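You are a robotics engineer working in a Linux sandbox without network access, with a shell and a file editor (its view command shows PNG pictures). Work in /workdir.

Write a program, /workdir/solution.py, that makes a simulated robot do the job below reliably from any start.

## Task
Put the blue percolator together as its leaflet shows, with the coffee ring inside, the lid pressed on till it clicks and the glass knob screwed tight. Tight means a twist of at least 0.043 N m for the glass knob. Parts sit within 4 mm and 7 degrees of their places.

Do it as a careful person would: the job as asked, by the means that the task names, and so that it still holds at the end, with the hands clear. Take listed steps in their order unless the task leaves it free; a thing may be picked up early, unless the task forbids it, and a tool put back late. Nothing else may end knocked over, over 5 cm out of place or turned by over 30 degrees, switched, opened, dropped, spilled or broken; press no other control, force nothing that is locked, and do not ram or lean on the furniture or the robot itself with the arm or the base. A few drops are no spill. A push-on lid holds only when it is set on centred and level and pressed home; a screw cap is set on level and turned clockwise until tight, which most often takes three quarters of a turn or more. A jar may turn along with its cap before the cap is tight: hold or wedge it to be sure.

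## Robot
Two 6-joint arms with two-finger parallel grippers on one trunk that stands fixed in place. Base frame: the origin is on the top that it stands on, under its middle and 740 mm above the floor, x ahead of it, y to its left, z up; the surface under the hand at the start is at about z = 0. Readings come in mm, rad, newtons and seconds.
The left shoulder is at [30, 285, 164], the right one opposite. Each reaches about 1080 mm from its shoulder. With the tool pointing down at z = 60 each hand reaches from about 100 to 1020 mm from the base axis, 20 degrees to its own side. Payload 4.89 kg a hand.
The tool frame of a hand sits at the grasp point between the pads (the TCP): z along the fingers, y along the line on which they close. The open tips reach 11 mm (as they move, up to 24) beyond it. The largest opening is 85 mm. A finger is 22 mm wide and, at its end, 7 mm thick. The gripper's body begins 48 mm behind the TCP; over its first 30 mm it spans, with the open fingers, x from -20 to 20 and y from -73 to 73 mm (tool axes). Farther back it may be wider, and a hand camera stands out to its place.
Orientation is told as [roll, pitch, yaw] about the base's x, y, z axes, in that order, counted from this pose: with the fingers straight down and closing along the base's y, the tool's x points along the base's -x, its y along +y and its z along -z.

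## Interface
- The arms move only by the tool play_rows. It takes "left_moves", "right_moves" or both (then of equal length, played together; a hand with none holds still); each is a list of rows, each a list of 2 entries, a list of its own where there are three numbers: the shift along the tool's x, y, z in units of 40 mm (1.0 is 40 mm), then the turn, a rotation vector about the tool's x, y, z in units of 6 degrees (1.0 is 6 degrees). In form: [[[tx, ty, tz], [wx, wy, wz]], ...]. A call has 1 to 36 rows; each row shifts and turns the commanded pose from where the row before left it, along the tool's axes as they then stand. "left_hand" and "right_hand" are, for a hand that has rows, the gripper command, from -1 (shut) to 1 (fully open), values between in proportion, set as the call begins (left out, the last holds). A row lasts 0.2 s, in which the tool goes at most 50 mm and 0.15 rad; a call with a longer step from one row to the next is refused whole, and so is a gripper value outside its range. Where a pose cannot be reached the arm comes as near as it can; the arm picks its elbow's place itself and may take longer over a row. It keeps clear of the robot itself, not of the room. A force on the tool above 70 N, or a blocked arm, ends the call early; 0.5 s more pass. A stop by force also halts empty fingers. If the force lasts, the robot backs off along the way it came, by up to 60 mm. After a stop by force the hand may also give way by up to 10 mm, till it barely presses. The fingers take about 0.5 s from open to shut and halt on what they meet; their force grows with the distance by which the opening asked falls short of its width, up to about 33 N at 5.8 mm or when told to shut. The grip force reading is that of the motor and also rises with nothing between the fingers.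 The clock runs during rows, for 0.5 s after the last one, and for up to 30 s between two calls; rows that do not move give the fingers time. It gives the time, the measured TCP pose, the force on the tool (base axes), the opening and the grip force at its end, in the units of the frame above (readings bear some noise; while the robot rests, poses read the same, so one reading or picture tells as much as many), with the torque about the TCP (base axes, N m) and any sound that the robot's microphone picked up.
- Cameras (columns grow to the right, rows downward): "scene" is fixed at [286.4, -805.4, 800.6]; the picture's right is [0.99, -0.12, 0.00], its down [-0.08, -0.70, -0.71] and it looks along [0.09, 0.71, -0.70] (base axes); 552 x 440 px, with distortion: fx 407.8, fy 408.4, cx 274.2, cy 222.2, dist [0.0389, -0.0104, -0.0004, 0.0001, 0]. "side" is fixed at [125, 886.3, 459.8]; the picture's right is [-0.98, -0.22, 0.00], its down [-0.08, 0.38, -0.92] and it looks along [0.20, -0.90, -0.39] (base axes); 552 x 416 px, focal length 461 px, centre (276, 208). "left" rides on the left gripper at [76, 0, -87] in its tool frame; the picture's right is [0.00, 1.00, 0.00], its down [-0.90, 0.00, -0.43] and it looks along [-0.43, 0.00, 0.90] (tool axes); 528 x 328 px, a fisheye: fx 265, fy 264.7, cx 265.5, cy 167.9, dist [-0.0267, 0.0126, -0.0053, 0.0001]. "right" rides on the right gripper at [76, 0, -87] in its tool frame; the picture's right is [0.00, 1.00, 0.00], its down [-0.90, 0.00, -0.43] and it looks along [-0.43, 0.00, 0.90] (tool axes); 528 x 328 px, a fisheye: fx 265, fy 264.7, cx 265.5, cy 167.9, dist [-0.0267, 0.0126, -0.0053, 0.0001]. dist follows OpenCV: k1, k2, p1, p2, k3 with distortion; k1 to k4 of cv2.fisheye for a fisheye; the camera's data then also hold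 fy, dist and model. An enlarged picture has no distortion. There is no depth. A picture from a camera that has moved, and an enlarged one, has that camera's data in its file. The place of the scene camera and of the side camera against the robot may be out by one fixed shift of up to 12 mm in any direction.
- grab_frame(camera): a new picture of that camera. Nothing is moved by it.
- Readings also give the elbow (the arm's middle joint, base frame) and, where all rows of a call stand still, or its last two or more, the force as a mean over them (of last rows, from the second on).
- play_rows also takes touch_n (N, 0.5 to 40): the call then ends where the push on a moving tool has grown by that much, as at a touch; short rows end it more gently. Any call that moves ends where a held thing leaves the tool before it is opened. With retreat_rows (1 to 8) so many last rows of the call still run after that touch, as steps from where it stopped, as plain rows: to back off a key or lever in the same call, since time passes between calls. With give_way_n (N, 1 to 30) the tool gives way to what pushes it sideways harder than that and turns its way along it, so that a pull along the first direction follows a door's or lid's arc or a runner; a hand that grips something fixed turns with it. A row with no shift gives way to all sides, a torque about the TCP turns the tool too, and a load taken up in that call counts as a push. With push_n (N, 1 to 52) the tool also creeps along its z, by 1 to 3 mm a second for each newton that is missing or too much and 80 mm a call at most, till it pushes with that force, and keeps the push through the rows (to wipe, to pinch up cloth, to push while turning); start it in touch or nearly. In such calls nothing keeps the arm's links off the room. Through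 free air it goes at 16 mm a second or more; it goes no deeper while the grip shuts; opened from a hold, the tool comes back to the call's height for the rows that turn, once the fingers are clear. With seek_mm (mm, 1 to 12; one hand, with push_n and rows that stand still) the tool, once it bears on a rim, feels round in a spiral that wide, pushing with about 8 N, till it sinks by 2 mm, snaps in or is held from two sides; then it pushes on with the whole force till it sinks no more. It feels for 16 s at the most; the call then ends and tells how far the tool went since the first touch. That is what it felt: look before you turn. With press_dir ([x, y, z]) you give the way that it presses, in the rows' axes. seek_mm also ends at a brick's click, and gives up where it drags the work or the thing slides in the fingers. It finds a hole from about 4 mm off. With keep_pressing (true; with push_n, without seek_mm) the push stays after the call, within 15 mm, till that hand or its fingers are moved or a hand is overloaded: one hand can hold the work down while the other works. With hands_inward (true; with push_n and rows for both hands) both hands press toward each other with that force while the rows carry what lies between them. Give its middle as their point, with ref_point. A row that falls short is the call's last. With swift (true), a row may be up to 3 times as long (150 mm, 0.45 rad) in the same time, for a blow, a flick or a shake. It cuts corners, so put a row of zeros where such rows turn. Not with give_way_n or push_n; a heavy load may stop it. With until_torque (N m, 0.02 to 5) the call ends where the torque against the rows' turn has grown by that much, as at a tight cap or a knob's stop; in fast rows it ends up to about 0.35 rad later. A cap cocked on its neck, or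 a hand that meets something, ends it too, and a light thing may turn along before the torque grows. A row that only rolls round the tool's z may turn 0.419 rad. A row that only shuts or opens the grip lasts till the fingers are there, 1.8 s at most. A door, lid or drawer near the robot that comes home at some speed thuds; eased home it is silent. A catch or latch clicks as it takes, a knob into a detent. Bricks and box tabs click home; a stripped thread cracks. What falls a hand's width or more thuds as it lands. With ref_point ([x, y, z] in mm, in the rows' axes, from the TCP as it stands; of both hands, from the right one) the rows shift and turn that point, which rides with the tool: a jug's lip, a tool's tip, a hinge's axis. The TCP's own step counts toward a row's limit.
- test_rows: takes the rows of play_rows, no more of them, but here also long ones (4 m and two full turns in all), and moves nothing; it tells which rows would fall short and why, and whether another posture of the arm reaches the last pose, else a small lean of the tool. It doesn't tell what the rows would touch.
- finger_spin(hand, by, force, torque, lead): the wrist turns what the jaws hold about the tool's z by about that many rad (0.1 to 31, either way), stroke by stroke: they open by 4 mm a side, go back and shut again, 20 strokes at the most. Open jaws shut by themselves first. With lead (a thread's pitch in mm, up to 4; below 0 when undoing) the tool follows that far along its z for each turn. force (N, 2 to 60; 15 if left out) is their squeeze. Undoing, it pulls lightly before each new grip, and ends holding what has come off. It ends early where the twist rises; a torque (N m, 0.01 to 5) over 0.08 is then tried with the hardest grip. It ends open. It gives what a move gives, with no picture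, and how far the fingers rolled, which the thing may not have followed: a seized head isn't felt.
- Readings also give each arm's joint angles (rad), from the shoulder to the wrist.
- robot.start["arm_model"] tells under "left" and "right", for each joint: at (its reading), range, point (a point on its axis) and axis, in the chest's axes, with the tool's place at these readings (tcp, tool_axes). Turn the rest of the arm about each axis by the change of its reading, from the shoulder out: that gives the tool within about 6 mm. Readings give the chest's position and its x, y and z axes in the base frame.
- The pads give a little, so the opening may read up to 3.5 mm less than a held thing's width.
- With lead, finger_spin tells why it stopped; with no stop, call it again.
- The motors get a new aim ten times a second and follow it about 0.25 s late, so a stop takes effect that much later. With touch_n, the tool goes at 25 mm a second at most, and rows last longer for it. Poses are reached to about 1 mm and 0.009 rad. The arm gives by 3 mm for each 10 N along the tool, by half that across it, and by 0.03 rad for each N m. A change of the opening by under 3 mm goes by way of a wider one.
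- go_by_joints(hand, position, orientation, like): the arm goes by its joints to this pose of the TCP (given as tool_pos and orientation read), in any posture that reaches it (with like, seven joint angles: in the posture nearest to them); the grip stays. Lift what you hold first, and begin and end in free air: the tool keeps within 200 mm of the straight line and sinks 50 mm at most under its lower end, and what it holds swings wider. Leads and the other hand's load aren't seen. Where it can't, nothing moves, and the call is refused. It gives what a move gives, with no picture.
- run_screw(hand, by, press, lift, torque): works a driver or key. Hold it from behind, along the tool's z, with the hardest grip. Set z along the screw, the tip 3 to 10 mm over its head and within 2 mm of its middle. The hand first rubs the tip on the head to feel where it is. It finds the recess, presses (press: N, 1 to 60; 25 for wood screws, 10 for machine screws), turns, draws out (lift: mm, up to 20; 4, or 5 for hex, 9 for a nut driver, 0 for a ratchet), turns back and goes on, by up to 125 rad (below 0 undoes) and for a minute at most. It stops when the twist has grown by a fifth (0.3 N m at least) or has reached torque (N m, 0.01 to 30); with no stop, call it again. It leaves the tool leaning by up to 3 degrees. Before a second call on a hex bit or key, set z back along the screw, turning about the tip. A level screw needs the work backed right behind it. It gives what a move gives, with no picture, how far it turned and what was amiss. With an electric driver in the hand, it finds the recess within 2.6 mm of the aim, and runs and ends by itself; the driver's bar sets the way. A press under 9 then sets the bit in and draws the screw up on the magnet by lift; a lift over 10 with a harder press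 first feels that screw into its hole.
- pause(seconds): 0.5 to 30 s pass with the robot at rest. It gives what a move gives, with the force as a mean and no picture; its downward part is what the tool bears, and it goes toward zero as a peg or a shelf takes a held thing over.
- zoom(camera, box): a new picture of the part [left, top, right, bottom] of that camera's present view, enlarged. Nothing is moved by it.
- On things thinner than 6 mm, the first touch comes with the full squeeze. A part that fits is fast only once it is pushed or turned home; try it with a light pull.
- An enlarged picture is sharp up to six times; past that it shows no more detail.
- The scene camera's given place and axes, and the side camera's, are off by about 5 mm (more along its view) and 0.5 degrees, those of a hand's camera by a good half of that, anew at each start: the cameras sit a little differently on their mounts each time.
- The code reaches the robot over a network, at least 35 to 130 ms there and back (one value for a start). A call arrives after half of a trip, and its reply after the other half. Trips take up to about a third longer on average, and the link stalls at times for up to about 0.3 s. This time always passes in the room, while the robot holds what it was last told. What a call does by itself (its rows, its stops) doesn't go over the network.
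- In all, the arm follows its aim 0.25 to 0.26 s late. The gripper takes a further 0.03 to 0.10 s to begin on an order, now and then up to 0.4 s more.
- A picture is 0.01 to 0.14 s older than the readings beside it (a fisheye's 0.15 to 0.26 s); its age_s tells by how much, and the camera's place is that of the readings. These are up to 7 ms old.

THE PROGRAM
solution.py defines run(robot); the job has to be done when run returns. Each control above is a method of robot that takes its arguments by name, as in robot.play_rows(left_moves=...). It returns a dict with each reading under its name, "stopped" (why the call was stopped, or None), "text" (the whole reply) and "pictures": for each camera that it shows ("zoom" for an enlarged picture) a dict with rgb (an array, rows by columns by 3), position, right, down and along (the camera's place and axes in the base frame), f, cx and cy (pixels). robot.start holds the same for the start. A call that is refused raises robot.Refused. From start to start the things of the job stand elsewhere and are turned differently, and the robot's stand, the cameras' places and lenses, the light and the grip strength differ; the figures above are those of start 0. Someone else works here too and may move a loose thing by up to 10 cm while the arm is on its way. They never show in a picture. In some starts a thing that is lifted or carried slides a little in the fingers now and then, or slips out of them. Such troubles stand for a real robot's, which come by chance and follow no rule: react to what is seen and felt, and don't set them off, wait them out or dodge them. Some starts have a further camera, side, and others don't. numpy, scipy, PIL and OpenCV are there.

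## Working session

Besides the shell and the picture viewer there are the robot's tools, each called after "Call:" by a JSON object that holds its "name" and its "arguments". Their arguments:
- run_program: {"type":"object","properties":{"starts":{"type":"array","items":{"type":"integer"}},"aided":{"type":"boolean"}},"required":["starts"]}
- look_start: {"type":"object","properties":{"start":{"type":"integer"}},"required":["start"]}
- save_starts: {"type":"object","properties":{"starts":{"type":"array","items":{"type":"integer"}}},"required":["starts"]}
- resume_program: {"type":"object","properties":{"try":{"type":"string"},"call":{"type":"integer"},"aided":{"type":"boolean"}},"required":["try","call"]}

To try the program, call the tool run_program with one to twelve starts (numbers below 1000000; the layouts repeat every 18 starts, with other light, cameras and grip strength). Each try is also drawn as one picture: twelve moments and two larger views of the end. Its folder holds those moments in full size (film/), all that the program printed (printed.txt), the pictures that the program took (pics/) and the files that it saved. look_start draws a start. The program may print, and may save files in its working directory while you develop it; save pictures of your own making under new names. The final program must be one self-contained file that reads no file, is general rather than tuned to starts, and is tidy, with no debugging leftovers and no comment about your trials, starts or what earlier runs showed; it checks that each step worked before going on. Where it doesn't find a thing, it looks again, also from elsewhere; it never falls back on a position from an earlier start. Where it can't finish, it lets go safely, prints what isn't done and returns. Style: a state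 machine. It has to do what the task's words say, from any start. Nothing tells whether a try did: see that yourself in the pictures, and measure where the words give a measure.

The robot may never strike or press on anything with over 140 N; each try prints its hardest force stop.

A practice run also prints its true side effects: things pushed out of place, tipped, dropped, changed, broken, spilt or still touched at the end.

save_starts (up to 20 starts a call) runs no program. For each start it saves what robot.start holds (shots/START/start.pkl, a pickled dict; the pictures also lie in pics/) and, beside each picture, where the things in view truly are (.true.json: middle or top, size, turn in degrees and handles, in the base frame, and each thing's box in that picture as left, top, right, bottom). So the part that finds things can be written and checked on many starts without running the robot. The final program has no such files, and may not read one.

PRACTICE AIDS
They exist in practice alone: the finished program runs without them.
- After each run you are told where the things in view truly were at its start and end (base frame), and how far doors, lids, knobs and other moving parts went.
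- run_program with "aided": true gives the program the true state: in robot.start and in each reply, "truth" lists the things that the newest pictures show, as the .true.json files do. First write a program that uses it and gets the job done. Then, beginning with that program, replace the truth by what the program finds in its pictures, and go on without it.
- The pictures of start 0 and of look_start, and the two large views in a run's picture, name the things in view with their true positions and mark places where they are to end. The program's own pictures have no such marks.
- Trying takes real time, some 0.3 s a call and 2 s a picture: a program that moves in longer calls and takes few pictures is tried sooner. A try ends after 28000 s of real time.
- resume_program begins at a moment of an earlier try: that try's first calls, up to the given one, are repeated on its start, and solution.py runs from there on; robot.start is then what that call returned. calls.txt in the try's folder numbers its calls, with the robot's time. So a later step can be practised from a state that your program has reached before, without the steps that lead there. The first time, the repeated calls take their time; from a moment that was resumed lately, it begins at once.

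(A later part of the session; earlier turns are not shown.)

```bash
cd /workdir; sed -n 1,340p src/60*.py
```

```text
# ------------------------------------------------------------------ the job

SURVEY_STOPS = [[(430, 280), (380, 30), (150, 150)],
                [(330, 460), (480, 130), (260, 60), (230, 280)],
                [(470, 400), (300, 180), (120, 90)]]
CALIBRATION_STOPS = [(-2.4, (0, 0, 85)), (-1.2, (35, 50, 190)), (0.0, (0, -45, 95)),
                     (0.7, (-50, 0, 190)), (1.6, (10, 45, 90)), (2.5, (30, -50, 180))]
SPARE_SPOTS = np.array([(320.0, y, 0.0) for y in (200, -200, 100, -100, 300, -300, 0)])
FAIR_FIT, CLEAR_FIT, SURE_FIT = 0.33, 0.44, 0.54  # how well a part's edges must agree with a picture's
MOST_SETBACKS = 10                                # for one part
CLEAR_HEIGHT = 260.0                              # of the TCP, over the finished percolator
WHEEL_TILT, WHEEL_SLIDE = 0.65, 35.0              # a wheel is let go this far tipped, and the fingers drawn from under it
ROD_PLAY = 1.2                                    # how far a part on the stem's rod can shift aside
THREAD_DEPTH, THREAD_ANGLE = 6.0, 4 * np.pi
TWIST = 0.13                                      # N m: three times what counts as tight, to stand out from the noise


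def shifts(*vectors):
    """Freedom for a fit: shifts along these vectors."""
    return [[*vector, 0, 0, 0] for vector in vectors]


def sliding(part, place, reach):
    """Freedom to slide on a level, and to swivel if the part lies on its side."""
    x, y, z = place[:3, :3]
    swivel = z * reach / (part.body.height / 2 + 20)
    return shifts(reach * x, reach * y) + [[*np.cross(UP * part.body.height / 2, swivel), *swivel]] * int(abs(z[2]) < 0.9)


def tipping(angle):
    """Freedom to tip either way."""
    return [[0, 0, 0, angle, 0, 0], [0, 0, 0, 0, angle, 0]]


def credit(pose, quality):
    """What a fit is worth. The edges of a tumbled part agree less well."""
    return quality / 0.64 if tumbled(pose) else quality


class Setback(Exception):
    """A step didn't work. Once the hand is clear the job goes on, in the state named by then if there is one."""

    def __init__(self, why, then=None):
        super().__init__(why)
        self.then = then


class Job:
    """The state machine. Each state is a method that returns the name of the next."""

    def __init__(self, robot):
        self.link = Link(robot)
        self.cell = Cell([Arm(self.link, "left"), Arm(self.link, "right")])
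        self.places = self.cell.places
        self.stack = [POT]            # what is assembled
        self.spots = {}               # further places where a part may be
        self.first_views = []         # of the table as it was
        self.arm = self.cell.arms[0]  # the arm at work
        self.pickup = None            # its pose for taking the next part
        self.span = 0.0               # the opening that then holds it
        self.homes = []               # the spots on the table where the hand has reached for that part
        self.fit_to_go = False        # whether it was taken upright from the table
        self.held = None              # its pose in the tool frame, while it is held
        self.turned = 0.0             # how far the knob is turned on
        self.surveys = 0
        self.setbacks = []

    def run(self):
        state = "survey"
        while state != "end":
            try:
                state = getattr(self, state)()
            except (Setback, self.link.robot.Refused) as why:
                print(f"{self.part.name}, {state}: {why}")
                self.setbacks.append(why)
                way_out = "recover" if len(self.setbacks) <= MOST_SETBACKS else "give_up"
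                state = {"give_up": "finish", "finish": "end"}.get(state, way_out)

    @property
    def part(self):
        """The part whose turn it is."""
        return LEAFLET_ORDER[min(len(self.stack), len(LEAFLET_ORDER) - 1)]

    @property
    def load(self):
        return None if self.held is None else (self.part.body, self.held)

    @property
    def percolator(self):
        """The pot and the parts in it or on it, the one at work included."""
        return [part for part, place in self.places.items() if part is POT or (place[2, 3] > 2 and not tumbled(place))]

    @property
    def landmark(self):
        """The part that shows best where the percolator stands."""
        return LID if LID in self.percolator else POT

    @property
    def seat(self):
        return self.seat_of(self.part)

    def seat_of(self, part):
        """The pose in which a part belongs."""
        sunk = THREAD_DEPTH * np.clip(self.turned / THREAD_ANGLE, 0, 1) * (part is KNOB)
        return frame([*self.places[part.guide][:2, 3], part.seat - sunk])

    def top_of(self, parts):
        return max(self.places[part][2, 3] + part.body.height for part in parts)

    @property
    def gripping(self):
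        return abs(self.arm.opening - self.span) < 3.5

    @property
    def endwise(self):
        """Whether the part is taken by its ends."""
        return self.span != self.part.width

    @property
    def foot_height(self):
        return (self.arm.pose @ self.held)[2, 3]

    # Moving.

    def check(self, stopped=None):
        if self.held is not None and not self.gripping:
            raise Setback("it slipped out of the fingers")
        if stopped:
            raise Setback(stopped)

    def travel(self, goal, opening=None, arm=None, then=()):
        """Go to a pose over the top of everything, if there is a way there and on through the poses in then."""
        arm = arm or self.arm
        path = self.cell.route(arm, goal, max(arm.opening, opening or 0), self.load if arm is self.arm else None)
        if path is None or not arm.reaches(path, then):
            return False
        self.check(arm.follow(path, opening, rest=2))
        return True

    def park(self, arm):
        goal = self.cell.parking(arm)
        if np.linalg.norm(goal[:3, 3] - arm.aim[:3, 3]) > 20:
            self.travel(goal, arm=arm)

    def lower(self, distance, force=4.0, step=5.0):
        """Go straight down till the hand feels this force. Returns whether it did."""
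        stopped = self.arm.move(shifted(self.arm.aim, -UP * distance), step, touch_n=force) if distance > 1 else None
        self.check()
        return stopped is not None

    def rise(self, distance):
        if distance > 0:
            self.check(self.arm.move(shifted(self.arm.aim, UP * distance), 15.0, rest=2))

    def close_on(self, pose):
        """Lower the open fingers round the part, down to this pose, and shut them on it."""
        if self.lower(self.arm.aim[2, 3] - pose[2, 3]) and self.arm.pose[2, 3] - pose[2, 3] > 3:
            raise Setback("the fingers didn't get round it")
        self.check(self.arm.settle(pose))
        self.arm.grip(0)
        if not self.gripping:
            raise Setback("the fingers didn't close on it")

    def let_go(self, wider=14.0, draw_back=False):
        """Open the fingers and lift the hand clear."""
        self.held = None
        self.arm.grip(self.arm.opening + (6.0 if self.arm.opening > 55 else wider))
        if draw_back:
            self.check(self.arm.move(self.arm.aim @ frame(-UP * WHEEL_SLIDE), 4.0, touch_n=8.0))
        self.rise(CLEAR_HEIGHT - self.arm.aim[2, 3])

    def set_down(self):
        """Lower the held part till it rests, and let go."""
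        self.lower(self.foot_height + 15)
        self.let_go(draw_back=self.endwise)

    def over_middle(self, height, aside=0.0):
        """The tool's pose that holds the part upright at this height over its seat, or that far aside from the camera."""
        place = frame([*self.seat[:2, 3], height], turn(UP * yaw_of(self.arm.aim)))
        return place @ frame([aside, 0, 0]) @ np.linalg.inv(self.held)

    def centre(self, height, play=0.0):
        """Hold the part at this height over its seat, or by up to play nearer to the pot's axis."""
        inward = limited((self.places[POT] - self.seat)[:3, 3] * [1, 1, 0], play)
        self.check(self.arm.settle(shifted(self.over_middle(height), inward), self.held[:3, 3]))

    def holding(self, spot, obstacles, tilt=0.0):
        """The tool's poses in which the held part rests on this spot, the roomiest and nearest first."""
        arm, opening = self.arm, self.span + 14
        poses = [self.part.resting(spot, way, tilt) @ np.linalg.inv(self.held) for way in np.radians(np.arange(0, 360, 15))]
        return sorted((pose for pose in poses if abs(arm.roll(pose)) < MOST_ROLL - 0.2),
                      key=lambda pose: abs(arm.roll(pose) - arm.roll(arm.aim)) - min(12, room(arm, pose, opening, obstacles)))

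    def carry_home(self):
        """Bring the held part over a free spot, upright if the hand can set it down so. Returns its place there, or None."""
        part, cell, obstacles = self.part, self.cell, self.cell.obstacles(self.arm)
        spots = [*self.homes, *SPARE_SPOTS]
        untried = [spot for spot in spots if sum(np.linalg.norm(spot - home) < 30 for home in self.homes) < 2]
        lying = [(spot, side * tilt) for spot in untried for tilt in np.radians(part.tumbles[:1]) for side in (1, -1)]
        for spot, tilt in [(spot, WHEEL_TILT * self.endwise) for spot in spots] + lying:
            for pose in self.holding(spot, obstacles, tilt):
                place = pose @ self.held
                if (room(self.arm, pose, self.span + 14, obstacles) > (25 if self.endwise else 3) and cell.is_free(part, place)
                        and (not tumbled(place) or cell.can_stand_up(part, place))
                        and self.travel(shifted(pose, UP * 25), then=[pose])):
                    return place
        return None

    # Looking.

    def peek(self, axes):
        """The pose with these axes in which the camera looks into the pot, past the fingers and what they hold."""
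        camera = self.places[POT][:3, 3] + UP * POT.body.height - 300 * axes[:, 2]
        return frame(camera - axes @ self.arm.mount[:3, 3], axes)

    def lookout(self, roll, higher):
        """The upright hand's pose for peeking at this angle of the wrist, from so much higher."""
        return shifted(self.peek(hand_axes(self.arm.yaw_over(self.places[POT][:3, 3], roll))), UP * higher)

    def rim_in_sight(self, pose):
        """The share of the landmark's rim that the camera would see past the held part, with the tool at this pose."""
        radius, height = self.landmark.marks[0]
        rim = carried(np.linalg.inv(pose @ self.held) @ self.places[self.landmark], circle(radius, 48) + UP * height)
        return 1 - self.part.body.hides(rim, (np.linalg.inv(self.held) @ self.arm.mount)[:3, 3]).mean()

    def in_the_way(self, part):
        """What may hide the part, as (body, pose)."""
        places = {other: self.places[other] for other in self.percolator}
        if self.held is not None:
            places[self.part] = self.arm.pose @ self.held
        return [(other.body, place) for other, place in places.items() if other is not part]

    def close_up(self, part, place, margin):
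        points = carried(place, part.body.skin[part.body.skin[:, 2] >= (130 if part is POT else 0)])
        return self.arm.close_up(np.concatenate([points + shift for shift in circle(margin, 4)]))

    def match(self, view, part, place, freedom, least=CLEAR_FIT):
        """The part's pose near this place in the view, or None if the view doesn't show it there."""
        if view is None:
            return None
        pose, quality = view.fit(part.body, place, freedom, self.in_the_way(part))
        return pose if credit(pose, quality) >= least else None

    def look(self, part, place, reach=10.0, least=CLEAR_FIT):
        """Look for the part close to this place. Returns the view, and its pose or None."""
        view = self.close_up(part, place, reach + 3)
        unknown_depth = [] if self.arm.calibrated else shifts((0, 0, 10))
        return view, self.match(view, part, place, sliding(part, place, reach) + unknown_depth, least)

    def look_around(self, part, reach=10.0):
        """Look for the part where it was, then round about. Returns the view, and its pose or None."""
        last = self.places[part]
        view, place = self.look(part, last, reach)
        if place is None:
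            wide = self.arm.picture()
            wide.pose = shifted(wide.pose, -UP * last[2, 3])
            spots = [spot for _, spot in likely_spots([wide], part, last[:2, 3], (170, 170), least=0.03)]
            for spot in [spot for spot in spots if part in self.percolator or self.cell.is_free(part, spot)][:3]:
                view, place = self.look(part, frame([*spot[:2, 3], last[2, 3]], last[:3, :3]))
                if place is not None:
                    break
        return view, place

    def look_any_way(self, part):
        """The pose that fits best among all in which the part can rest about its last place, or None."""
        last = self.places[part]
        spot = part.middle(last) * [1, 1, 0]
        poses = [last] + [part.resting(spot, way, tilt) for tilt in np.radians([0, *part.tumbles])
                          for way in np.radians(np.arange(0, 360, 20) if np.sin(tilt) > 0.5 else [0])]
        points = np.concatenate([carried(pose, part.body.skin) for pose in poses])
        view = self.arm.close_up(np.concatenate([points + shift for shift in circle(25, 4)]))
        if view is None:
            return None
        reach = 28 if part.wheel else 8 + part.body.height / 10
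        fits = [view.fit(part.body, pose, sliding(part, pose, reach), self.in_the_way(part)) for pose in poses]
        best = max(fits, key=lambda fit: credit(*fit) + 0.04 * (fit is fits[0]))
        return best[0] if credit(*best) >= CLEAR_FIT else None

    def sight_percolator(self):
        """Look for the landmark, and update the places of all that is assembled. Returns the view, and its pose or None."""
        view, place = self.look_around(self.landmark, 8.0)
        if place is not None:
            shift = (place - self.places[self.landmark])[:3, 3] * [1, 1, 0]
            self.places.update({part: shifted(self.places[part], shift) for part in self.percolator})
        return view, place

    def locate_percolator(self):
        view, place = self.sight_percolator()
        if place is None:
            raise Setback("the pot isn't where it was", then="seek_pot")
        return view

    def measure_hold(self):
        """Update the part's pose in the fingers, where it may have slid or tipped."""
        part, place = self.part, self.arm.pose @ self.held
        freedom = shifts((0, 0, max(9, (part.body.height - part.tips) / 2)))
        if part is not SPRING:  # too small to show how far off it is
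            freedom += shifts((3, 0, 0), (0, 1.5, 0))
        if part is STEM:        # long enough for a slight tilt to matter
            freedom += [[-0.03 * part.tips, 0, 0, 0, 0.03, 0]]
        place = self.match(self.close_up(part, place, 9), part, place, freedom, FAIR_FIT)
        if place is None:
            raise Setback("it sits askew in the fingers", then="put_back")
        self.held = np.linalg.inv(self.arm.pose) @ place

    # Turning the knob.

    def wrist_range(self):
        """The angles of the wrist, in clockwise order, at which the hand has room over the knob."""
        obstacles = self.cell.obstacles(self.arm, [KNOB])

        def free(rolls):
            return list(takewhile(lambda roll: room(self.arm, self.over_seat(KNOB, roll), 60, obstacles) > 12, rolls))

        steps = np.arange(0.1, MOST_ROLL - 0.1, 0.1)
        return free(steps)[::-1] + [0.0] + free(-steps)

    def over_seat(self, part, roll):
        """The upright hand's pose for holding a part in its seat, at this angle of the wrist."""
        seat = self.seat_of(part)
        return part.grasp(seat, self.arm.yaw_over(seat[:3, 3], roll), 0.0)

    def take_in_seat(self, part, roll):
        """Shut the upright hand on a part where it sits."""
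        above = UP * (self.top_of(self.percolator) - part.seat - part.tips + 10)
        pose = self.over_seat(part, roll)
        if not self.travel(shifted(pose, above), part.width + part.slack, then=[pose]):
            raise Setback("no way to it")
        self.locate_percolator()
        self.check(self.arm.settle(shifted(self.over_seat(part, roll), above)))
        self.close_on(self.over_seat(part, roll))

    def stroke(self, rolls):
        """Turn the knob through these angles, pressing so that the pot stays put. Returns whether its twist ended that."""
        arm, stopped = self.arm, None
        self.take_in_seat(KNOB, rolls[0])
        start, rolls = arm.roll(arm.pose), rolls[:1] * 3 + rolls
        for first in range(0, len(rolls), 18):
            path = [frame(arm.aim[:3, 3], self.over_seat(KNOB, roll)[:3, :3]) for roll in rolls[first:first + 18]]
            stopped = arm.follow(path, push_n=11, until_torque=TWIST)
```

```bash
cd /workdir; sed -n 340,660p src/60*.py
```

```text
            stopped = arm.follow(path, push_n=11, until_torque=TWIST)
            if stopped:
                break
        self.turned += start - arm.roll(arm.pose)
        self.places[KNOB] = self.seat
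        self.let_go(KNOB.slack)
        if stopped and "torque" not in stopped:
            raise Setback(stopped)
        return stopped is not None

    # States.

    def survey(self):
        """Look over the whole table with both hands and note where each loose part is likeliest."""
        if self.surveys == len(SURVEY_STOPS):
            self.setbacks.append(Setback("it isn't to be found where a hand can take it"))
            return "give_up"
        stops, views = SURVEY_STOPS[self.surveys], []
        self.surveys += 1
        for arm in self.cell.arms:
            other = self.cell.other(arm)
            waiting = frame([430, other.sign * 286, 400], FINGERS_DOWN)
            if (self.surveys > 1 and POT in self.places) or not self.travel(waiting, arm=other):
                self.park(other)
            camera_down = hand_axes(0, np.arctan2(-arm.mount[0, 2], arm.mount[2, 2]))
            for x, y in stops:
                if self.travel(frame([x, arm.sign * y, 460] - camera_down @ arm.mount[:3, 3], camera_down), 85, arm):
                    views.append(arm.picture())
        sought = [part for part in LEAFLET_ORDER if part not in self.stack or len(self.stack) == 1]
        found = {part: likely_spots(views, part, fallen=bool(self.homes)) if views else [] for part in sought}
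        for part in sought:
            self.places.pop(part, None)
        for part in sorted(sought, key=lambda part: -lead(found[part])):
            free = [spot for _, spot in found[part] if self.cell.is_free(part, spot)]
            if free:
                self.places[part] = with_handle(views, free[0]) if part is POT else free[0]
            self.spots[part] = [spot for score, spot in found[part][:4] if score > 0.2]
        if self.homes:
            changes = changed_spots(views, self.first_views, self.part)
            self.spots[self.part] += [spot for _, spot in changes if self.cell.is_free(self.part, spot)][:3]
        self.first_views = self.first_views or views
        return "choose"

    def choose(self):
        """Choose the arm and its pose for taking the part, and bring the hand over it."""
        part = self.part
        if POT not in self.places or part not in self.places:
            return "survey"
        ways = self.cell.grasps(part, self.places[part], self.arm)
        failed = list(islice(ways, 0 if tumbled(self.places[part]) else len(self.setbacks)))
        for arm, pose in chain(ways, failed):
            self.arm, self.pickup, self.span = arm, pose, part.span(self.places[part])
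            self.park(self.cell.other(arm))
            if not arm.calibrated:
                return "calibrate"
            hover = shifted(pose, UP * max(90.0, 225 - pose[2, 3]))
            if self.travel(hover, 85, then=arm.line(hover, pose, 40.0)):
                return "find"
        return "look_elsewhere"

    def calibrate(self):
        """Find how the hand's camera sits on its mount, by views of the percolator's rim from all round."""
        arm, landmark, sightings = self.arm, self.landmark, []
        radius, height = landmark.marks[0]
        for roll, spot in CALIBRATION_STOPS:
            middle = self.places[landmark][:3, 3] + UP * height
            turns = [hand_axes(arm.yaw_over(middle, roll + more)) for more in (0, 0.35, -0.35)]
            poses = [frame(middle - axes @ np.multiply(spot, [side, side, 1]), axes) for axes in turns for side in (1, -1)]
            if any(self.travel(pose, 85) for pose in poses):
                view, place = self.sight_percolator()
                if place is not None:
                    sightings.append((view, place[:3, 3] + UP * height))
        if len(sightings) < 4:
            raise Setback("too few views of the rim", then="seek_pot")
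        correction, misfit = camera_correction(*zip(*sightings), radius, landmark.seat + height)
        if misfit > 0.4:
            raise Setback("the views of the rim don't agree")
        arm.correction, arm.calibrated = correction, True
        self.locate_percolator()
        return "choose"

    def seek_pot(self):
        """Look from all round for the percolator, which has been moved."""
        for roll in (1.3, -1.3, 2.5, -2.5, 0.0):
            if self.travel(self.lookout(roll, 50)) and self.sight_percolator()[1] is not None:
                if self.held is not None:
                    return "carry" if self.fit_to_go else "put_back"
                return "verify" if self.part in self.percolator else "choose"
        raise Setback("the pot isn't to be found", then="survey" if self.held is None else "put_back")

    def find(self):
        """From above, see that the part is there, or where it has gone. Once handled, it may also have tumbled."""
        part, last = self.part, self.places[self.part]
        may_lie = self.homes and part.tumbles and part not in self.percolator
        place = self.look_any_way(part) if may_lie else self.look_around(part)[1]
        if place is None:
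            return "look_elsewhere"
        self.pickup, self.places[part] = place @ np.linalg.inv(last) @ self.pickup, place
        if place[:3, 2] @ last[:3, 2] < 0.9:
            raise Setback("it has tumbled" if tumbled(place) else "it stands upright after all", then="choose")
        if np.linalg.norm(place[:3, 3] - last[:3, 3]) > 8 or place[:3, 2] @ last[:3, 2] < 0.99:
            return "choose"
        return "inspect" if part.on_edge(place) else "approach"

    def inspect(self):
        """Look at an end of the part that stands on its edge, since nothing else shows which way is up."""
        part, hover, last = self.part, self.arm.aim, self.places[self.part]
        if not any(self.travel(shifted(hover, way * last[:3, 2])) for way in (200, -200, 130, -130)):
            raise Setback("no way to look at its ends")
        place = self.look_any_way(part)
        if place is None or not tumbled(place) or not self.travel(hover):
            raise Setback("its ends don't show")
        if place[:3, 2] @ last[:3, 2] < 0:
            self.places[part] = last @ frame(UP * part.body.height, turn([np.pi, 0, 0]))
        return "approach"

    def look_elsewhere(self):
        """Try the part's next likeliest place, or survey anew."""
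        part = self.part
        tried = self.places.pop(part)
        self.spots[part] = [spot for spot in self.spots[part]
                            if np.linalg.norm(spot[:3, 3] - tried[:3, 3]) > 30 and self.cell.is_free(part, spot)]
        if not self.spots[part]:
            return "survey"
        self.places[part] = self.spots[part].pop(0)
        return "choose"

    def approach(self):
        """Bring the fingertips just over the part and line them up by a close look."""
        part, arm = self.part, self.arm
        above = UP * (part.body.height - part.tips + 15)
        arm.grip(self.span + part.slack)
        self.check(arm.move(shifted(self.pickup, above), 5.0, rest=2, touch_n=8.0))
        _, place = self.look(part, self.places[part], 5.0)
        if place is None:
            raise Setback("it isn't where it was", then="choose")
        self.pickup, self.places[part] = place @ np.linalg.inv(self.places[part]) @ self.pickup, place
        self.check(arm.settle(shifted(self.pickup, above)))
        return "grasp"

    def grasp(self):
        """Take the part and lift it."""
        part, arm = self.part, self.arm
        on_table = part not in self.percolator
        if on_table:
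            self.homes.insert(0, part.middle(self.places[part]) * [1, 1, 0])
        self.close_on(self.pickup)
        place = self.places.pop(part)
        held = np.linalg.inv(arm.pose) @ place
        self.held, self.fit_to_go = held if self.endwise else part.pinched(held), on_table and not tumbled(place)
        self.surveys, self.turned = 0, 0.0
        self.link.clicked &= part is KNOB
        self.rise(25)
        return "carry" if self.fit_to_go else "put_back"

    def carry(self):
        """Carry the part to where the camera sees the percolator past it, and measure where the part is to go."""
        part, arm = self.part, self.arm
        obstacles = self.cell.obstacles(arm, [STEM, SPRING, RING, SPREADER, LID])
        poses = [pose for pose in self.holding(self.seat[:3, 3] + UP * part.drop, obstacles)
                 if room(arm, self.peek(pose[:3, :3]), part.width, obstacles, self.load) > 10]
        if not any(self.travel(self.peek(pose[:3, :3]), then=[shifted(pose, UP * 120), pose]) for pose in poses[:8]):
            raise Setback("no way to the pot", then="put_back")
        view = self.locate_percolator()
        if part.guide is not self.landmark:
            place = self.match(view, part.guide, self.places[part.guide], shifts((3, 0, 0), (0, 3, 0)), FAIR_FIT)
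            if place is None:
                raise Setback(f"the {part.guide.name} doesn't show in the pot")
            self.places[part.guide] = place
        return "align"

    def align(self):
        """Measure the part in the fingers, and hold it upright and centred just over its way in."""
        arm, entry = self.arm, self.top_of(self.stack)
        for aside in self.part.aside + np.arange(0, 60, 10):
            high = self.over_middle(entry + 35, aside)
            if self.rim_in_sight(high) > 0.35:
                break
        beside = frame([*high[:2, 3], max(arm.aim[2, 3] - 40, high[2, 3])], high[:3, :3])
        self.check(arm.follow(arm.line(arm.aim, beside) + arm.line(beside, high, 20.0), rest=2))
        self.measure_hold()
        if self.look(self.landmark, self.places[self.landmark], 2.0, FAIR_FIT)[1] is None:
            raise Setback("the pot doesn't show below it")
        self.centre(entry + 8)
        return "insert"

    def insert(self):
        """Lower the part by touch, to its seat or to where it slides on alone, and let it go."""
        part = self.part
        touched = self.lower(self.foot_height - part.seat - (part.drop or 14))
        if not touched and not part.drop:
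            self.centre(self.foot_height, ROD_PLAY)
            touched = self.lower(28, 2.5, 1.5)
        if touched and part.guide is POT and 3.5 < self.foot_height - part.seat < 12:
            self.arm.follow([], rest=3, push_n=9, seek_mm=4, press_dir=(-UP @ self.arm.pose[:3, :3]).tolist())
            self.check()
        short = self.foot_height - part.seat
        if not (short < 50 if part.drop else touched and abs(short) < 6):
            raise Setback(f"it stopped {short:.0f} mm from its seat")
        if part is LID:
            return "press"
        self.rise(5 if touched and part.drop else 0)
        self.places[part] = self.seat
        self.let_go()
        return "verify"

    def verify(self):
        """See that the part sits where the leaflet shows it, if need be from further sides."""
        part, arm = self.part, self.arm
        fastened = self.turned > 0 or (part is LID and self.link.clicked)
        least = CLEAR_FIT if fastened else SURE_FIT
        arm.grip(85)
        view, place = self.look(part, self.seat, 4.0, least)
        for roll in (0.8, -0.8):
            if place is None and self.travel(self.lookout(roll, -70)):
                view, place = self.look(part, self.seat, 8.0, least)
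        if place is None:
            self.places.pop(part, None)
            place = self.match(view, part, shifted(self.seat, UP * 3), sliding(part, self.seat, 10) + tipping(0.09), SURE_FIT)
            if place is None:
                raise Setback("it doesn't show in its seat", then="survey")
            self.places[part] = place
            raise Setback("it sits askew", then="choose")
        off_centre, self.places[part] = np.linalg.norm(place[:3, 3] - self.seat[:3, 3]), place
        if off_centre > (2.0 if part is STEM else 3.0) and not (part.drop or fastened):
            raise Setback("it sits off centre", then="choose")
        return {LID: "press", KNOB: "screw"}.get(part, "advance")

    def press(self):
        """Press the lid home by its collar till it clicks."""
        part, arm = self.part, self.arm
        if self.held is None:
            self.take_in_seat(LID, arm.roll(arm.aim))
        for attempt, force in enumerate((20.0, 32.0, 32.0)):
            self.lower(20, force, 1.0)
            self.rise(0.3 * arm.read("ft_force")[2])
            if attempt and not self.link.clicked:  # if it resists a light pull, the click went unheard
                self.link.clicked = arm.move(shifted(arm.aim, UP * 5), 1.0, touch_n=3.0) is not None
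            if self.link.clicked:
                self.places[LID] = self.seat_of(LID)
                self.let_go()
                return "advance" if part is LID else "screw"
        if part is LID and self.held is None:
            self.held = LID.pinched(np.linalg.inv(arm.pose) @ self.places.pop(LID))
        raise Setback("the lid didn't click", then="put_back" if part is LID else "press")

    def screw(self):
        """Turn the knob clockwise in strokes till it is tight, and try that with a fresh grip."""
        rolls, tight = self.wrist_range(), False
        while self.link.clicked and not tight and self.turned < 2.5 * THREAD_ANGLE:
            tight = self.stroke(rolls) and self.stroke(list(np.linspace(rolls[0], rolls[0] - 0.6, 19)))
        if not self.link.clicked:
            raise Setback("the lid popped up", then="press")
        return "advance" if tight and self.turned > 0.7 * THREAD_ANGLE else "unscrew"

    def unscrew(self):
        """Turn a knob that binds, or won't take, off its thread again."""
        rolls = self.wrist_range()[::-1]
        self.turned = min(self.turned, THREAD_ANGLE)
        while self.turned > -0.5:
            if self.stroke(rolls[:int(10 * self.turned) + 10]):
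                self.setbacks.append(Setback("it turns neither on nor off"))
                return "give_up"
        self.turned = 0.0
        raise Setback("it didn't go tight on its thread", then="choose")

    def advance(self):
        """Count the part as done."""
        self.stack.append(self.part)
        self.setbacks, self.homes, self.surveys = [], [], 0
        return "finish" if KNOB in self.stack else "choose"

    def put_back(self):
        """Set the part down on the table, to take it anew."""
        place = self.carry_home()
        if place is None:
            raise Setback("no way to put it back")
        self.places[self.part] = place if tumbled(place) else frame(place[:3, 3] * [1, 1, 0])
        self.set_down()
        if tumbled(place):
            raise Setback("it still lies on its side")
        return "choose"

    def recover(self):
        """Lift the hand clear, with the part if it still holds it, and take up the job where it now stands."""
        arm, part, then = self.arm, self.part, getattr(self.setbacks[-1], "then", None)
        for each in self.cell.arms:
            each.aim = each.pose
        if self.held is not None and self.gripping:
            self.rise(SAFE_HEIGHT + 5 - self.foot_height)
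            return then or ("carry" if self.fit_to_go and len(self.setbacks) % 2 else "put_back")
        if self.held is not None:
            over_pot = np.hypot(*((arm.pose @ self.held) - self.seat)[:2, 3]) < POT.body.radius
            self.places.update({part: self.seat} if over_pot else {})
            then = None
        self.let_go(8.0)
        return then or ("verify" if part in self.percolator else "choose")

    def give_up(self):
        """Say what isn't done, and stand what is held on the table."""
        print(f"Not done: {', '.join(part.name for part in LEAFLET_ORDER if part not in self.stack)}. "
              f"The {self.part.name}: {self.setbacks[-1]}.")
        if self.held is not None and self.gripping:
            self.carry_home()
            self.set_down()
        return "finish"

    def finish(self):
        """Leave the hands open and clear."""
        self.let_go()
        self.rise(CLEAR_HEIGHT + 70 - self.arm.aim[2, 3])
        return "end"


def run(robot):
    Job(robot).run()
```

```bash
cd /workdir; cat dev/e_wheel2.py; cat dev/hooks.py; cat dev/lg.sh; cat dev/build.sh; ls runs | tail -8
```

```text
# lay the basket / ring on its edge, let the program recover; stem and spring stay on the table
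_todo=[BASKET,BASKET,RING]
_survey=Job.survey
def _sv(j):
    keep=list(LEAFLET_ORDER); cur=j.part; LEAFLET_ORDER[:]=[POT,cur]+[p for p in _ALL if p not in (POT,cur)]
    try: return _survey(j)
    finally: LEAFLET_ORDER[:]=keep
Job.survey=_sv
_grasps=Cell.grasps
def _gr(c,part,place,arm):
    if tumbled(place): return _grasps(c,part,place,arm)
    if not _todo or _todo[0] is not part: return _grasps(c,part,place,arm)
    return chain((x for x in _grasps(c,part,place,arm) if x[1][2,0]<-0.3),_grasps(c,part,place,arm))
Cell.grasps=_gr
def before(j,state):
    if state=='choose' and not _S.get('began'):
        _S['began']=1; LEAFLET_ORDER[:]=[POT,_todo[0]]; _S['n']=0; _S['lean']=1
    if state=='give_up':
        print('GIVE UP',j.part.name,j.setbacks[-1],_T[_NAMES[j.part.name]]['centre'],_T[_NAMES[j.part.name]]['tilt'])
        if j.held is not None: j.set_down()
        _todo[:]=[p for p in _todo if p is not j.part]
        if not _todo: return 'end'
        LEAFLET_ORDER[:]=[POT,_todo[0]]; j.setbacks=[]; j.homes=[]; j.surveys=0; _S['n']=0; return 'choose'
    if state=='carry':
        arm,part=j.arm,j.part; rng=np.random.default_rng(int(j.link.reading['t']*10))
        arm.picture(); t=_T[_NAMES[part.name]]
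        if _S['n']: print('  holds',part.name,'true tilt',t['tilt'],'after',len(j.setbacks),'setbacks')
        j.setbacks=[]
        if not _todo or _todo[0] is not part:
            j.put_back(); _S['n']=0
            if not _todo: return 'end'
            LEAFLET_ORDER[:]=[POT,_todo[0]]; j.homes=[]; return 'choose'
        _todo.pop(0); _S['n']+=1; ob=j.cell.obstacles(arm); ok=False
        for _ in range(1500):
            spot=np.array([rng.uniform(180,480),rng.uniform(-380,380),0])
            place=shifted(part.resting(spot,rng.uniform(0,6.3),np.radians(84)),UP*3); pose=place@np.linalg.inv(j.held)
            if j.cell.is_free(part,place) and abs(arm.roll(pose))<2.5 and room(arm,pose,part.width+16,ob)>8 and room(arm,shifted(pose,place[:3,2]*50),part.width+16,ob)>8 and j.travel(pose): ok=True; break
        if not ok: print('no way to tip'); return 'put_back'
        j.held=None; arm.grip(part.width+16); arm.move(shifted(arm.aim,place[:3,2]*50),10,rest=5); j.let_go(); arm.picture(); t=_T[_NAMES[part.name]]
        print(part.name,'tipped',spot[:2].round(),'->',t['centre'],'tilt',t['tilt'],'' if _NAMES[part.name] in _S['fresh'] else 'STALE')
        j.setbacks.append(Setback('slip')); return 'choose'

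# ---- development hooks (never part of the final program)
import pickle, time, traceback, builtins, base64
_NAMES={'pot':'enamel percolator pot','pump stem':'pump stem','spring':'basket spring','basket':'coffee basket','coffee ring':'coffee filter ring','spreader plate':'spreader plate','lid':'percolator lid','glass knob':'glass knob'}
_T={}; _REC=[]; _SNAP={}; _S=dict(state='',calls=0,pics=0); _LOG=[]
def log(*a): _LOG.append(' '.join(str(x) for x in a))
def print(*a): log('!!',*a); builtins.print(f"#{_S['calls']}",*a)
def _true(name):
    t=_T.get(_NAMES[name])
    if t is None: return None
    c=np.array(t['centre'],float)
    if name=='pot': y=np.radians(t['yaw']); c[:2]-=13.5*np.array([np.cos(y),np.sin(y)])
    c[2]=t['foot_top_z'][0]; return c
_call=Link.call
def _hook_call(self,name,**a):
    r=_call(self,name,**a); _S['calls']+=1
    if r.get('pictures'):
        for p in r['pictures'].values(): _S['pics']+=1; p['call']=_S['calls']
        if 'truth' in r:
            _S['fresh']={t['name'] for t in r['truth']}
            for t in r['truth']: _T[t['name']]=t
            ax=_true('pot')
            if ax is not None and _S['state'] in ('verify','screw','carry','finish','press'):
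                o=' '.join(f"{p.name[-6:]}{np.round(_true(p.name)[:2]-ax[:2],1).tolist()}" for p in _ALL[1:] if _NAMES[p.name] in _S['fresh'] and np.linalg.norm(_true(p.name)[:2]-ax[:2])<10 and _true(p.name)[2]<p.seat+3)
                log(f"   OFF pot {ax[:2].round(1)} {_T[_NAMES['pot']]['yaw']} {o}")
    if name=='test_rows':
        if 'fall short' in r['text']: log('   test_rows:',r['text'][:120].replace('\n',' '))
    elif name!='play_rows' and r.get('heard'): log('   heard',name,r['heard'])
    elif name=='play_rows' and (r['stopped'] or r.get('heard') or 'touch_n' in a or 'push_n' in a):
        s='left' if 'left_moves' in a else 'right'
        log(f"   #{_S['calls']} p={np.round(r[s+'_tool_pos'],1).tolist()} F={r[s+'_ft_force']} Tz={r[s+'_torque'][2]} w={r[s+'_gripper_width']} {re.sub('the force on the tool changed by as much.*','TOUCH',str(r['stopped']).replace('stopped in row','row'))[:110]} {r.get('heard','')}")
    return r
Link.call=_hook_call
def _hook_match(self,view,part,place,freedom,least=CLEAR_FIT):
    if view is None: log('   no view'); return None
    others=self.in_the_way(part)
    pose,q=view.fit(part.body,place,freedom,others)
    t=_true(part.name) if _NAMES[part.name] in _S.get('fresh',()) else None
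    hand=self.held is not None and part is self.part
    tt=_T.get(_NAMES[part.name],{}).get('tilt')
    log(f"   #{_S['calls']} fit {part.name}{' in hand' if hand else ''} q={q:.2f}{'' if credit(pose,q)>=least else ' NO'} moved={np.round(pose[:3,3]-place[:3,3],1).tolist()} tilt={np.degrees(tilt_of(pose)):.1f}"+('' if t is None else f" err={np.round(pose[:3,3]-t,1).tolist()} true tilt {tt}"))
    _REC.append(dict(call=view.lens['call'],state=_S['state'],part=part.name,hand=hand,cam=view.pose,tool=view.tool,opening=view.opening,place=place,freedom=freedom,pose=pose,q=q,least=least,truth=t,tilt=tt,side=self.arm.side,
        thing=_T.get(_NAMES[part.name]),others=[([p.name for p in LEAFLET_ORDER if p.body is b][0],w) for b,w in others]))
    return pose if credit(pose,q)>=least else None
Job.match=_hook_match
_cc=camera_correction
def camera_correction(*a):
    c,m=_cc(*a); log('   correction',c[:3,3].round(2),np.degrees(turn_vector(c[:3,:3])).round(2),'misfit',round(m,3)); return c,m
def _snapshot(j):
    d={k:v for k,v in j.__dict__.items() if k not in ('link','cell','places','stack','spots','arm','setbacks','first_views')}
    arms=[{k:({kk:vv for kk,vv in v.items() if kk!='rgb'} if k=='lens' else v) for k,v in a.__dict__.items() if k!='link'} for a in j.cell.arms]
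    return pickle.dumps(dict(d=d,arms=arms,places={p.name:w for p,w in j.places.items()},stack=len(j.stack),spots={p.name:w for p,w in j.spots.items()},
        arm=j.cell.arms.index(j.arm),setbacks=[(str(s),getattr(s,'then',None)) for s in j.setbacks],edge=j.cell.far_edge,clicked=j.link.clicked,
        reading={k:v for k,v in j.link.reading.items() if k not in ('pictures','truth')}))
def _restore(robot,blob):
    z=pickle.loads(blob); by={p.name:p for p in LEAFLET_ORDER}
    j=object.__new__(Job); j.__dict__.update(z['d']); j.first_views=[]; j.link=Link(robot); j.link.clicked=z['clicked']
    j.link.reading={**z['reading'],**j.link.reading}
    arms=[]
    for d in z['arms']:
        a=object.__new__(Arm); a.__dict__.update(d); a.link=j.link; a.lens['rgb']=np.zeros((328,528,3),np.uint8); arms.append(a)
    j.cell=Cell(arms); j.cell.far_edge=z['edge']; j.places=j.cell.places; j.places.update({by[n]:w for n,w in z['places'].items()})
    j.stack=LEAFLET_ORDER[:z['stack']]; j.spots={by[n]:w for n,w in z['spots'].items()}; j.arm=arms[z['arm']]; j.setbacks=[Setback(*s) for s in z['setbacks']]
    return j
def _wrap(name):
    f=getattr(Job,name)
    def g(self):
        if _S.get('jump'): return _S.pop('jump')
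        _S['state']=name; t0=time.process_time()
        _SNAP[_S['calls']]=(name,_snapshot(self))
        log(f"#{_S['calls']} t={self.link.reading['t']:.0f} {name} {self.part.name}")
        if 'before' in globals():
            n=before(self,name)
            if n: return n
        n=f(self)
        if name=='survey':
            for p in LEAFLET_ORDER:
                if p in self.spots and (p not in self.stack or len(self.stack)==1):
                    w=self.places.get(p); t=_true(p.name)
                    log('   ',p.name,None if w is None else w[:2,3].round(),[s[:2,3].round().tolist() for s in self.spots[p]] if p is self.part else len(self.spots[p]),'' if t is None else f"true {t.round()} tilt {_T[_NAMES[p.name]]['tilt']}", (round(np.degrees(np.arctan2(w[1,0],w[0,0]))),_T.get(_NAMES['pot'],{}).get('yaw')) if p is POT and w is not None else '')
        if name=='choose' and n=='find': log(f"    {self.arm.side} lean {np.degrees(np.arcsin(self.pickup[2,0])):.0f} roll {self.arm.roll(self.pickup):.1f}")
        if name=='screw': log('    turned',round(self.turned,2))
        if time.process_time()-t0>8: log('    cpu',round(time.process_time()-t0))
        return n
    setattr(Job,name,g)
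for _n in STATES: _wrap(_n)
def run(robot):
    for t in robot.start.get('truth',[]): _T[t['name']]=t
    t0=time.time()
    try:
        if RESUME:
            _S['calls'],_S['jump'],blob=pickle.loads(base64.b64decode(RESUME)); _restore(robot,blob).run()
        else: Job(robot).run()
    except Exception: print(traceback.format_exc())
    builtins.print('sounds',' '.join(re.findall('snap|pop|thud|crack',' '.join(_LOG))),'calls',_S['calls'],'pics',_S['pics'],'real',round(time.time()-t0))
    pickle.dump(_REC,open('rec.pkl','wb')); pickle.dump(_SNAP,open('snap.pkl','wb')); open('log.txt','w').write('\n'.join(_LOG)+'\n')
_fit=View.fit
def _hook_any(self,part):
    fits=[]
    def f(v,body,pose,freedom,others=(),**k):
        r=_fit(v,body,pose,freedom,others,**k); fits.append((v,pose,*r)); return r
    View.fit=f
    try: place=_any(self,part)
    finally: View.fit=_fit
    t=_T.get(_NAMES[part.name],{}); best={}
    for v,p0,p,q in fits: k=round(np.degrees(tilt_of(p))); best[k]=max(best.get(k,0),round(float(q),2))
    log(f"   #{_S['calls']} any {part.name} {best} ->",None if place is None else (part.middle(place).round(1).tolist(),round(np.degrees(tilt_of(place))),round(np.degrees(yaw_of(place)))),'true',t.get('centre'),t.get('tilt'),t.get('yaw'))
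    if fits:
        v=fits[0][0]
        _REC.append(dict(call=v.lens['call'],state='any',part=part.name,hand=False,cam=v.pose,tool=v.tool,opening=v.opening,place=fits[0][1],pose=place,thing=t,side=self.arm.side,others=[([p.name for p in _ALL if p.body is b][0],w) for b,w in self.in_the_way(part)]))
    return place
_ALL=list(LEAFLET_ORDER); _any=Job.look_any_way; Job.look_any_way=_hook_any
#!/bin/bash
# lg.sh RUN FROM TO [WIDTH]
awk -v a=$2 -v b=$3 '{ if (match($0,/^ *#[0-9]+/)) {c=substr($0,RSTART,RLENGTH); gsub(/[ #]/,"",c)} if (c+0>=a && c+0<=b) print}' /workdir/runs/$1/log.txt | grep -vE "^    pot" | cut -c1-${4:-165}
#!/bin/bash
# build.sh final | dev [experiment.py] | resume TRY CALL [experiment.py]
cd /workdir
python3 - "$@" <<'P'
import sys,glob,re,pickle,base64
s='\n\n'.join(open(f).read().rstrip('\n')+'\n' for f in sorted(glob.glob('src/*.py')))
a=sys.argv[1:]
if a[0]!='final':
    states=re.findall(r'    def (\w+)\(self\):\n',s[s.index('    # States.'):]); res=None
    if a[0]=='resume':
        snaps=pickle.load(open(f'runs/{a[1]}/snap.pkl','rb')); c=int(a[2]); print('state',snaps[c][0])
        res=base64.b64encode(pickle.dumps((c,*snaps[c])))
    s+=f"\nRESUME={res!r}\nSTATES={states}\n"+open('dev/hooks.py').read()
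    if a[-1].endswith('.py'): s+='\n'+open(a[-1]).read()
open('solution.py','w').write(s); compile(s,'solution.py','exec')
P
046_start72
046_start74
046_start75
046_start78
047_start72
047_start74
047_start75
047_start78
```

```bash
cd /workdir; cat runs/047_start74/printed.txt; grep -vE "fit pot|correction|test_rows" runs/047_start74/log.txt | cut -c1-175 | head -120
```

```text
#69 basket tipped [434.  23.] -> [436.0, 16.0, 44.0] tilt 90 
#95 basket, find: it has tumbled
#103 basket, find: it has tumbled
#144   holds basket true tilt 0 after 3 setbacks
#151 basket tipped [350. 344.] -> [344.0, 339.0, 44.0] tilt 90 
#170 basket, find: it has tumbled
#237 GIVE UP basket it isn't to be found where a hand can take it [344.0, 339.0, 44.0] 90
#255 coffee ring, carry: stopped in row 31 (left hand): the force on the tool passed its limit at 103 N (the readings are from after the stop); the commanded pose is now the measured one
#257   holds coffee ring true tilt 79 after 1 setbacks
sounds  calls 262 pics 61 real 726
#0 t=0 survey pump stem
    pot [282. -56.] 1 true [284. -54.   0.] tilt 0 (162, 162.0)
    pump stem [244. 360.] [[244.0, 360.0]] true [247. 361.   0.] tilt 0 
    spring [198. 178.] 4 true [201. 181.   0.] tilt 0 
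    basket [386. 322.] 2 true [387. 326.   0.] tilt 0 
    coffee ring [380. 148.] 1 true [382. 151.   0.] tilt 0 
    spreader plate [ 222. -312.] 1 true [ 228. -311.    0.] tilt 0 
    lid [ 318. -492.] 1 true [ 323. -491.    0.] tilt 0 
    glass knob [428. -88.] 1 true [431. -86.   0.] tilt 0 
#22 t=23 choose pump stem
#24 t=38 calibrate basket
#43 t=61 choose basket
    left lean -20 roll 0.2
#45 t=67 find basket
   #46 fit basket q=0.71 moved=[0.3, 4.0, 0.0] tilt=0.0 err=[-0.7, -0.0, 0.0] true tilt 0
#46 t=67 approach basket
   #48 p=[382.0, 324.7, 84.6] F=[-0.4, 0.0, -0.2] Tz=0.02 w=34.7 None 
   #49 fit basket q=0.68 moved=[-0.2, -0.1, 0.0] tilt=0.0 err=[-0.9, -0.1, 0.0] true tilt 0
#55 t=80 grasp basket
   #56 p=[379.5, 325.3, 53.2] F=[-0.2, -0.5, 0.1] Tz=0.06 w=34.7 None 
#61 t=88 carry basket
   OFF pot [283.8 -54.2] 162.0 
   OFF pot [283.8 -54.2] 162.0 
!! basket tipped [434.  23.] -> [436.0, 16.0, 44.0] tilt 90 
#69 t=104 choose basket
#69 t=104 survey basket
    pot [282. -54.] 1 true [284. -54.   0.] tilt 0 (162, 162.0)
    basket [250. 324.] [[238.0, -282.0], [438.0, 4.0], [164.0, -634.0], [196.0, -448.0]] true [436.  16. -15.] tilt 90 
    pump stem [206. 456.] 4 true [247. 361.   0.] tilt 0 
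    spring [198. 180.] 4 true [201. 181.   0.] tilt 0 
    coffee ring [380. 150.] 1 true [382. 151.   0.] tilt 0 
    spreader plate [ 222. -312.] 1 true [ 228. -311.    0.] tilt 0 
    lid [ 318. -492.] 1 true [ 323. -491.    0.] tilt 0 
    glass knob [428. -86.] 1 true [431. -86.   0.] tilt 0 
    cpu 14
#90 t=130 choose basket
    left lean -20 roll 1.8
#94 t=154 find basket
   #95 any basket {0: 0.09, 90: 0.44} -> ([272.7, 354.0, 44.0], 90, 0) true [436.0, 16.0, 44.0] 90 8.0
!! basket, find: it has tumbled
#95 t=154 recover basket
#97 t=160 choose basket
    left lean 20 roll -1.4
#99 t=166 find basket
   #100 any basket {90: 0.14, 0: 0.16} -> None true [436.0, 16.0, 44.0] 90 8.0
#100 t=166 look_elsewhere basket
#100 t=166 choose basket
    left lean -20 roll 0.4
#102 t=173 find basket
   #103 any basket {0: 0.09, 90: 0.67} -> ([436.0, 16.9, 44.0], 90, 98) true [436.0, 16.0, 44.0] 90 8.0
!! basket, find: it has tumbled
#103 t=173 recover basket
#105 t=178 choose basket
    left lean 0 roll 0.7
#107 t=181 find basket
   #108 any basket {90: 0.58, 0: 0.07} -> ([435.7, 16.8, 44.0], 90, 98) true [436.0, 16.0, 44.0] 90 8.0
#108 t=181 inspect basket
   #111 any basket {90: 0.52, 0: 0.09} -> ([436.3, 15.0, 44.0], 90, -82) true [436.0, 16.0, 44.0] 90 8.0
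#113 t=190 approach basket
   #115 p=[436.6, 18.2, 119.6] F=[-1.2, 0.2, -0.6] Tz=0.0 w=65.2 None 
   #116 fit basket q=0.63 moved=[0.0, 0.1, 0.0] tilt=90.0 err=[-3.3, 23.1, 59.0] true tilt 90
#120 t=200 grasp basket
   #121 p=[435.8, 17.1, 88.0] F=[-0.9, -0.8, -0.8] Tz=0.0 w=64.8 None 
#124 t=206 put_back basket
   #127 p=[435.0, 51.7, 68.3] F=[0.5, -0.1, -0.4] Tz=-0.01 w=44.8 row 8 (left hand): TOUCH 
   #129 p=[435.6, 79.9, 90.6] F=[-0.3, 0.1, -0.7] Tz=0.02 w=58.4 None 
#130 t=220 choose basket
    left lean -20 roll -0.6
#132 t=226 find basket
   #133 any basket {0: 0.66, 90: 0.26} -> ([434.9, 30.0, 22.5], 0, 0) true [435.0, 30.0, 23.0] 0 -27.0
#133 t=226 approach basket
   #135 p=[433.7, 36.0, 87.9] F=[-0.4, 0.7, 0.0] Tz=0.0 w=35.1 None 
   #136 fit basket q=0.65 moved=[0.1, 0.1, 0.0] tilt=0.0 err=[-0.1, 0.1, 0.0] true tilt 0
#138 t=238 grasp basket
   #139 p=[433.3, 34.4, 51.7] F=[-0.1, 0.4, -0.9] Tz=-0.02 w=35.1 None 
#143 t=245 carry basket
   OFF pot [283.8 -54.2] 162.0 
!!   holds basket true tilt 0 after 3 setbacks
   OFF pot [283.8 -54.2] 162.0 
!! basket tipped [350. 344.] -> [344.0, 339.0, 44.0] tilt 90 
#151 t=261 choose basket
#151 t=261 survey basket
    pot [282. -54.] 1 true [284. -54.   0.] tilt 0 (162, 162.0)
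    basket [248. 318.] [[240.0, -308.0], [144.0, 598.0], [50.0, 698.0], [232.0, 588.0]] true [344. 339. -17.] tilt 90 
    pump stem [262. 468.] 4 true [247. 361.   0.] tilt 0 
    spring [196. 182.] 2 true [201. 181.   0.] tilt 0 
    coffee ring [378. 148.] 1 true [382. 151.   0.] tilt 0 
    spreader plate [ 222. -312.] 1 true [ 228. -311.    0.] tilt 0 
    lid [ 318. -492.] 1 true [ 323. -491.    0.] tilt 0 
    glass knob [426. -88.] 1 true [431. -86.   0.] tilt 0 
#162 t=275 choose basket
    left lean 10 roll -1.0
#166 t=292 find basket
   #167 any basket {0: 0.02, 90: 0.11} -> None true [344.0, 339.0, 44.0] 90 -36.0
#167 t=292 look_elsewhere basket
#167 t=292 choose basket
    left lean 20 roll -1.4
#169 t=298 find basket
   #170 any basket {0: 0.03, 90: 0.4} -> ([137.2, 565.8, 44.0], 90, 90) true [344.0, 339.0, 44.0] 90 -36.0
!! basket, find: it has tumbled
#170 t=298 recover basket
#172 t=303 choose basket
    left lean 20 roll -1.3
#174 t=305 find basket
   #175 any basket {90: 0.29, 0: 0.05} -> ([138.2, 550.4, 44.0], 90, 90) true [344.0, 339.0, 44.0] 90 -36.0
#175 t=305 choose basket
    left lean 20 roll -1.3
#177 t=308 find basket
   #178 any basket {90: 0.2, 0: 0.05} -> None true [344.0, 339.0, 44.0] 90 -36.0
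#178 t=308 look_elsewhere basket
#178 t=308 choose basket
#178 t=308 look_elsewhere basket
#178 t=308 choose basket
    left lean 0 roll -0.3
#180 t=320 find basket
   #181 any basket {0: 0.03, 90: 0.18} -> None true [344.0, 339.0, 44.0] 90 -36.0
#181 t=320 look_elsewhere basket
#181 t=320 survey basket
    pot [282. -54.] 1 true [284. -54.   0.] tilt 0 (162, 162.0)
    basket [240. 328.] [[226.0, -316.0]] true [344. 339. -17.] tilt 90 
```

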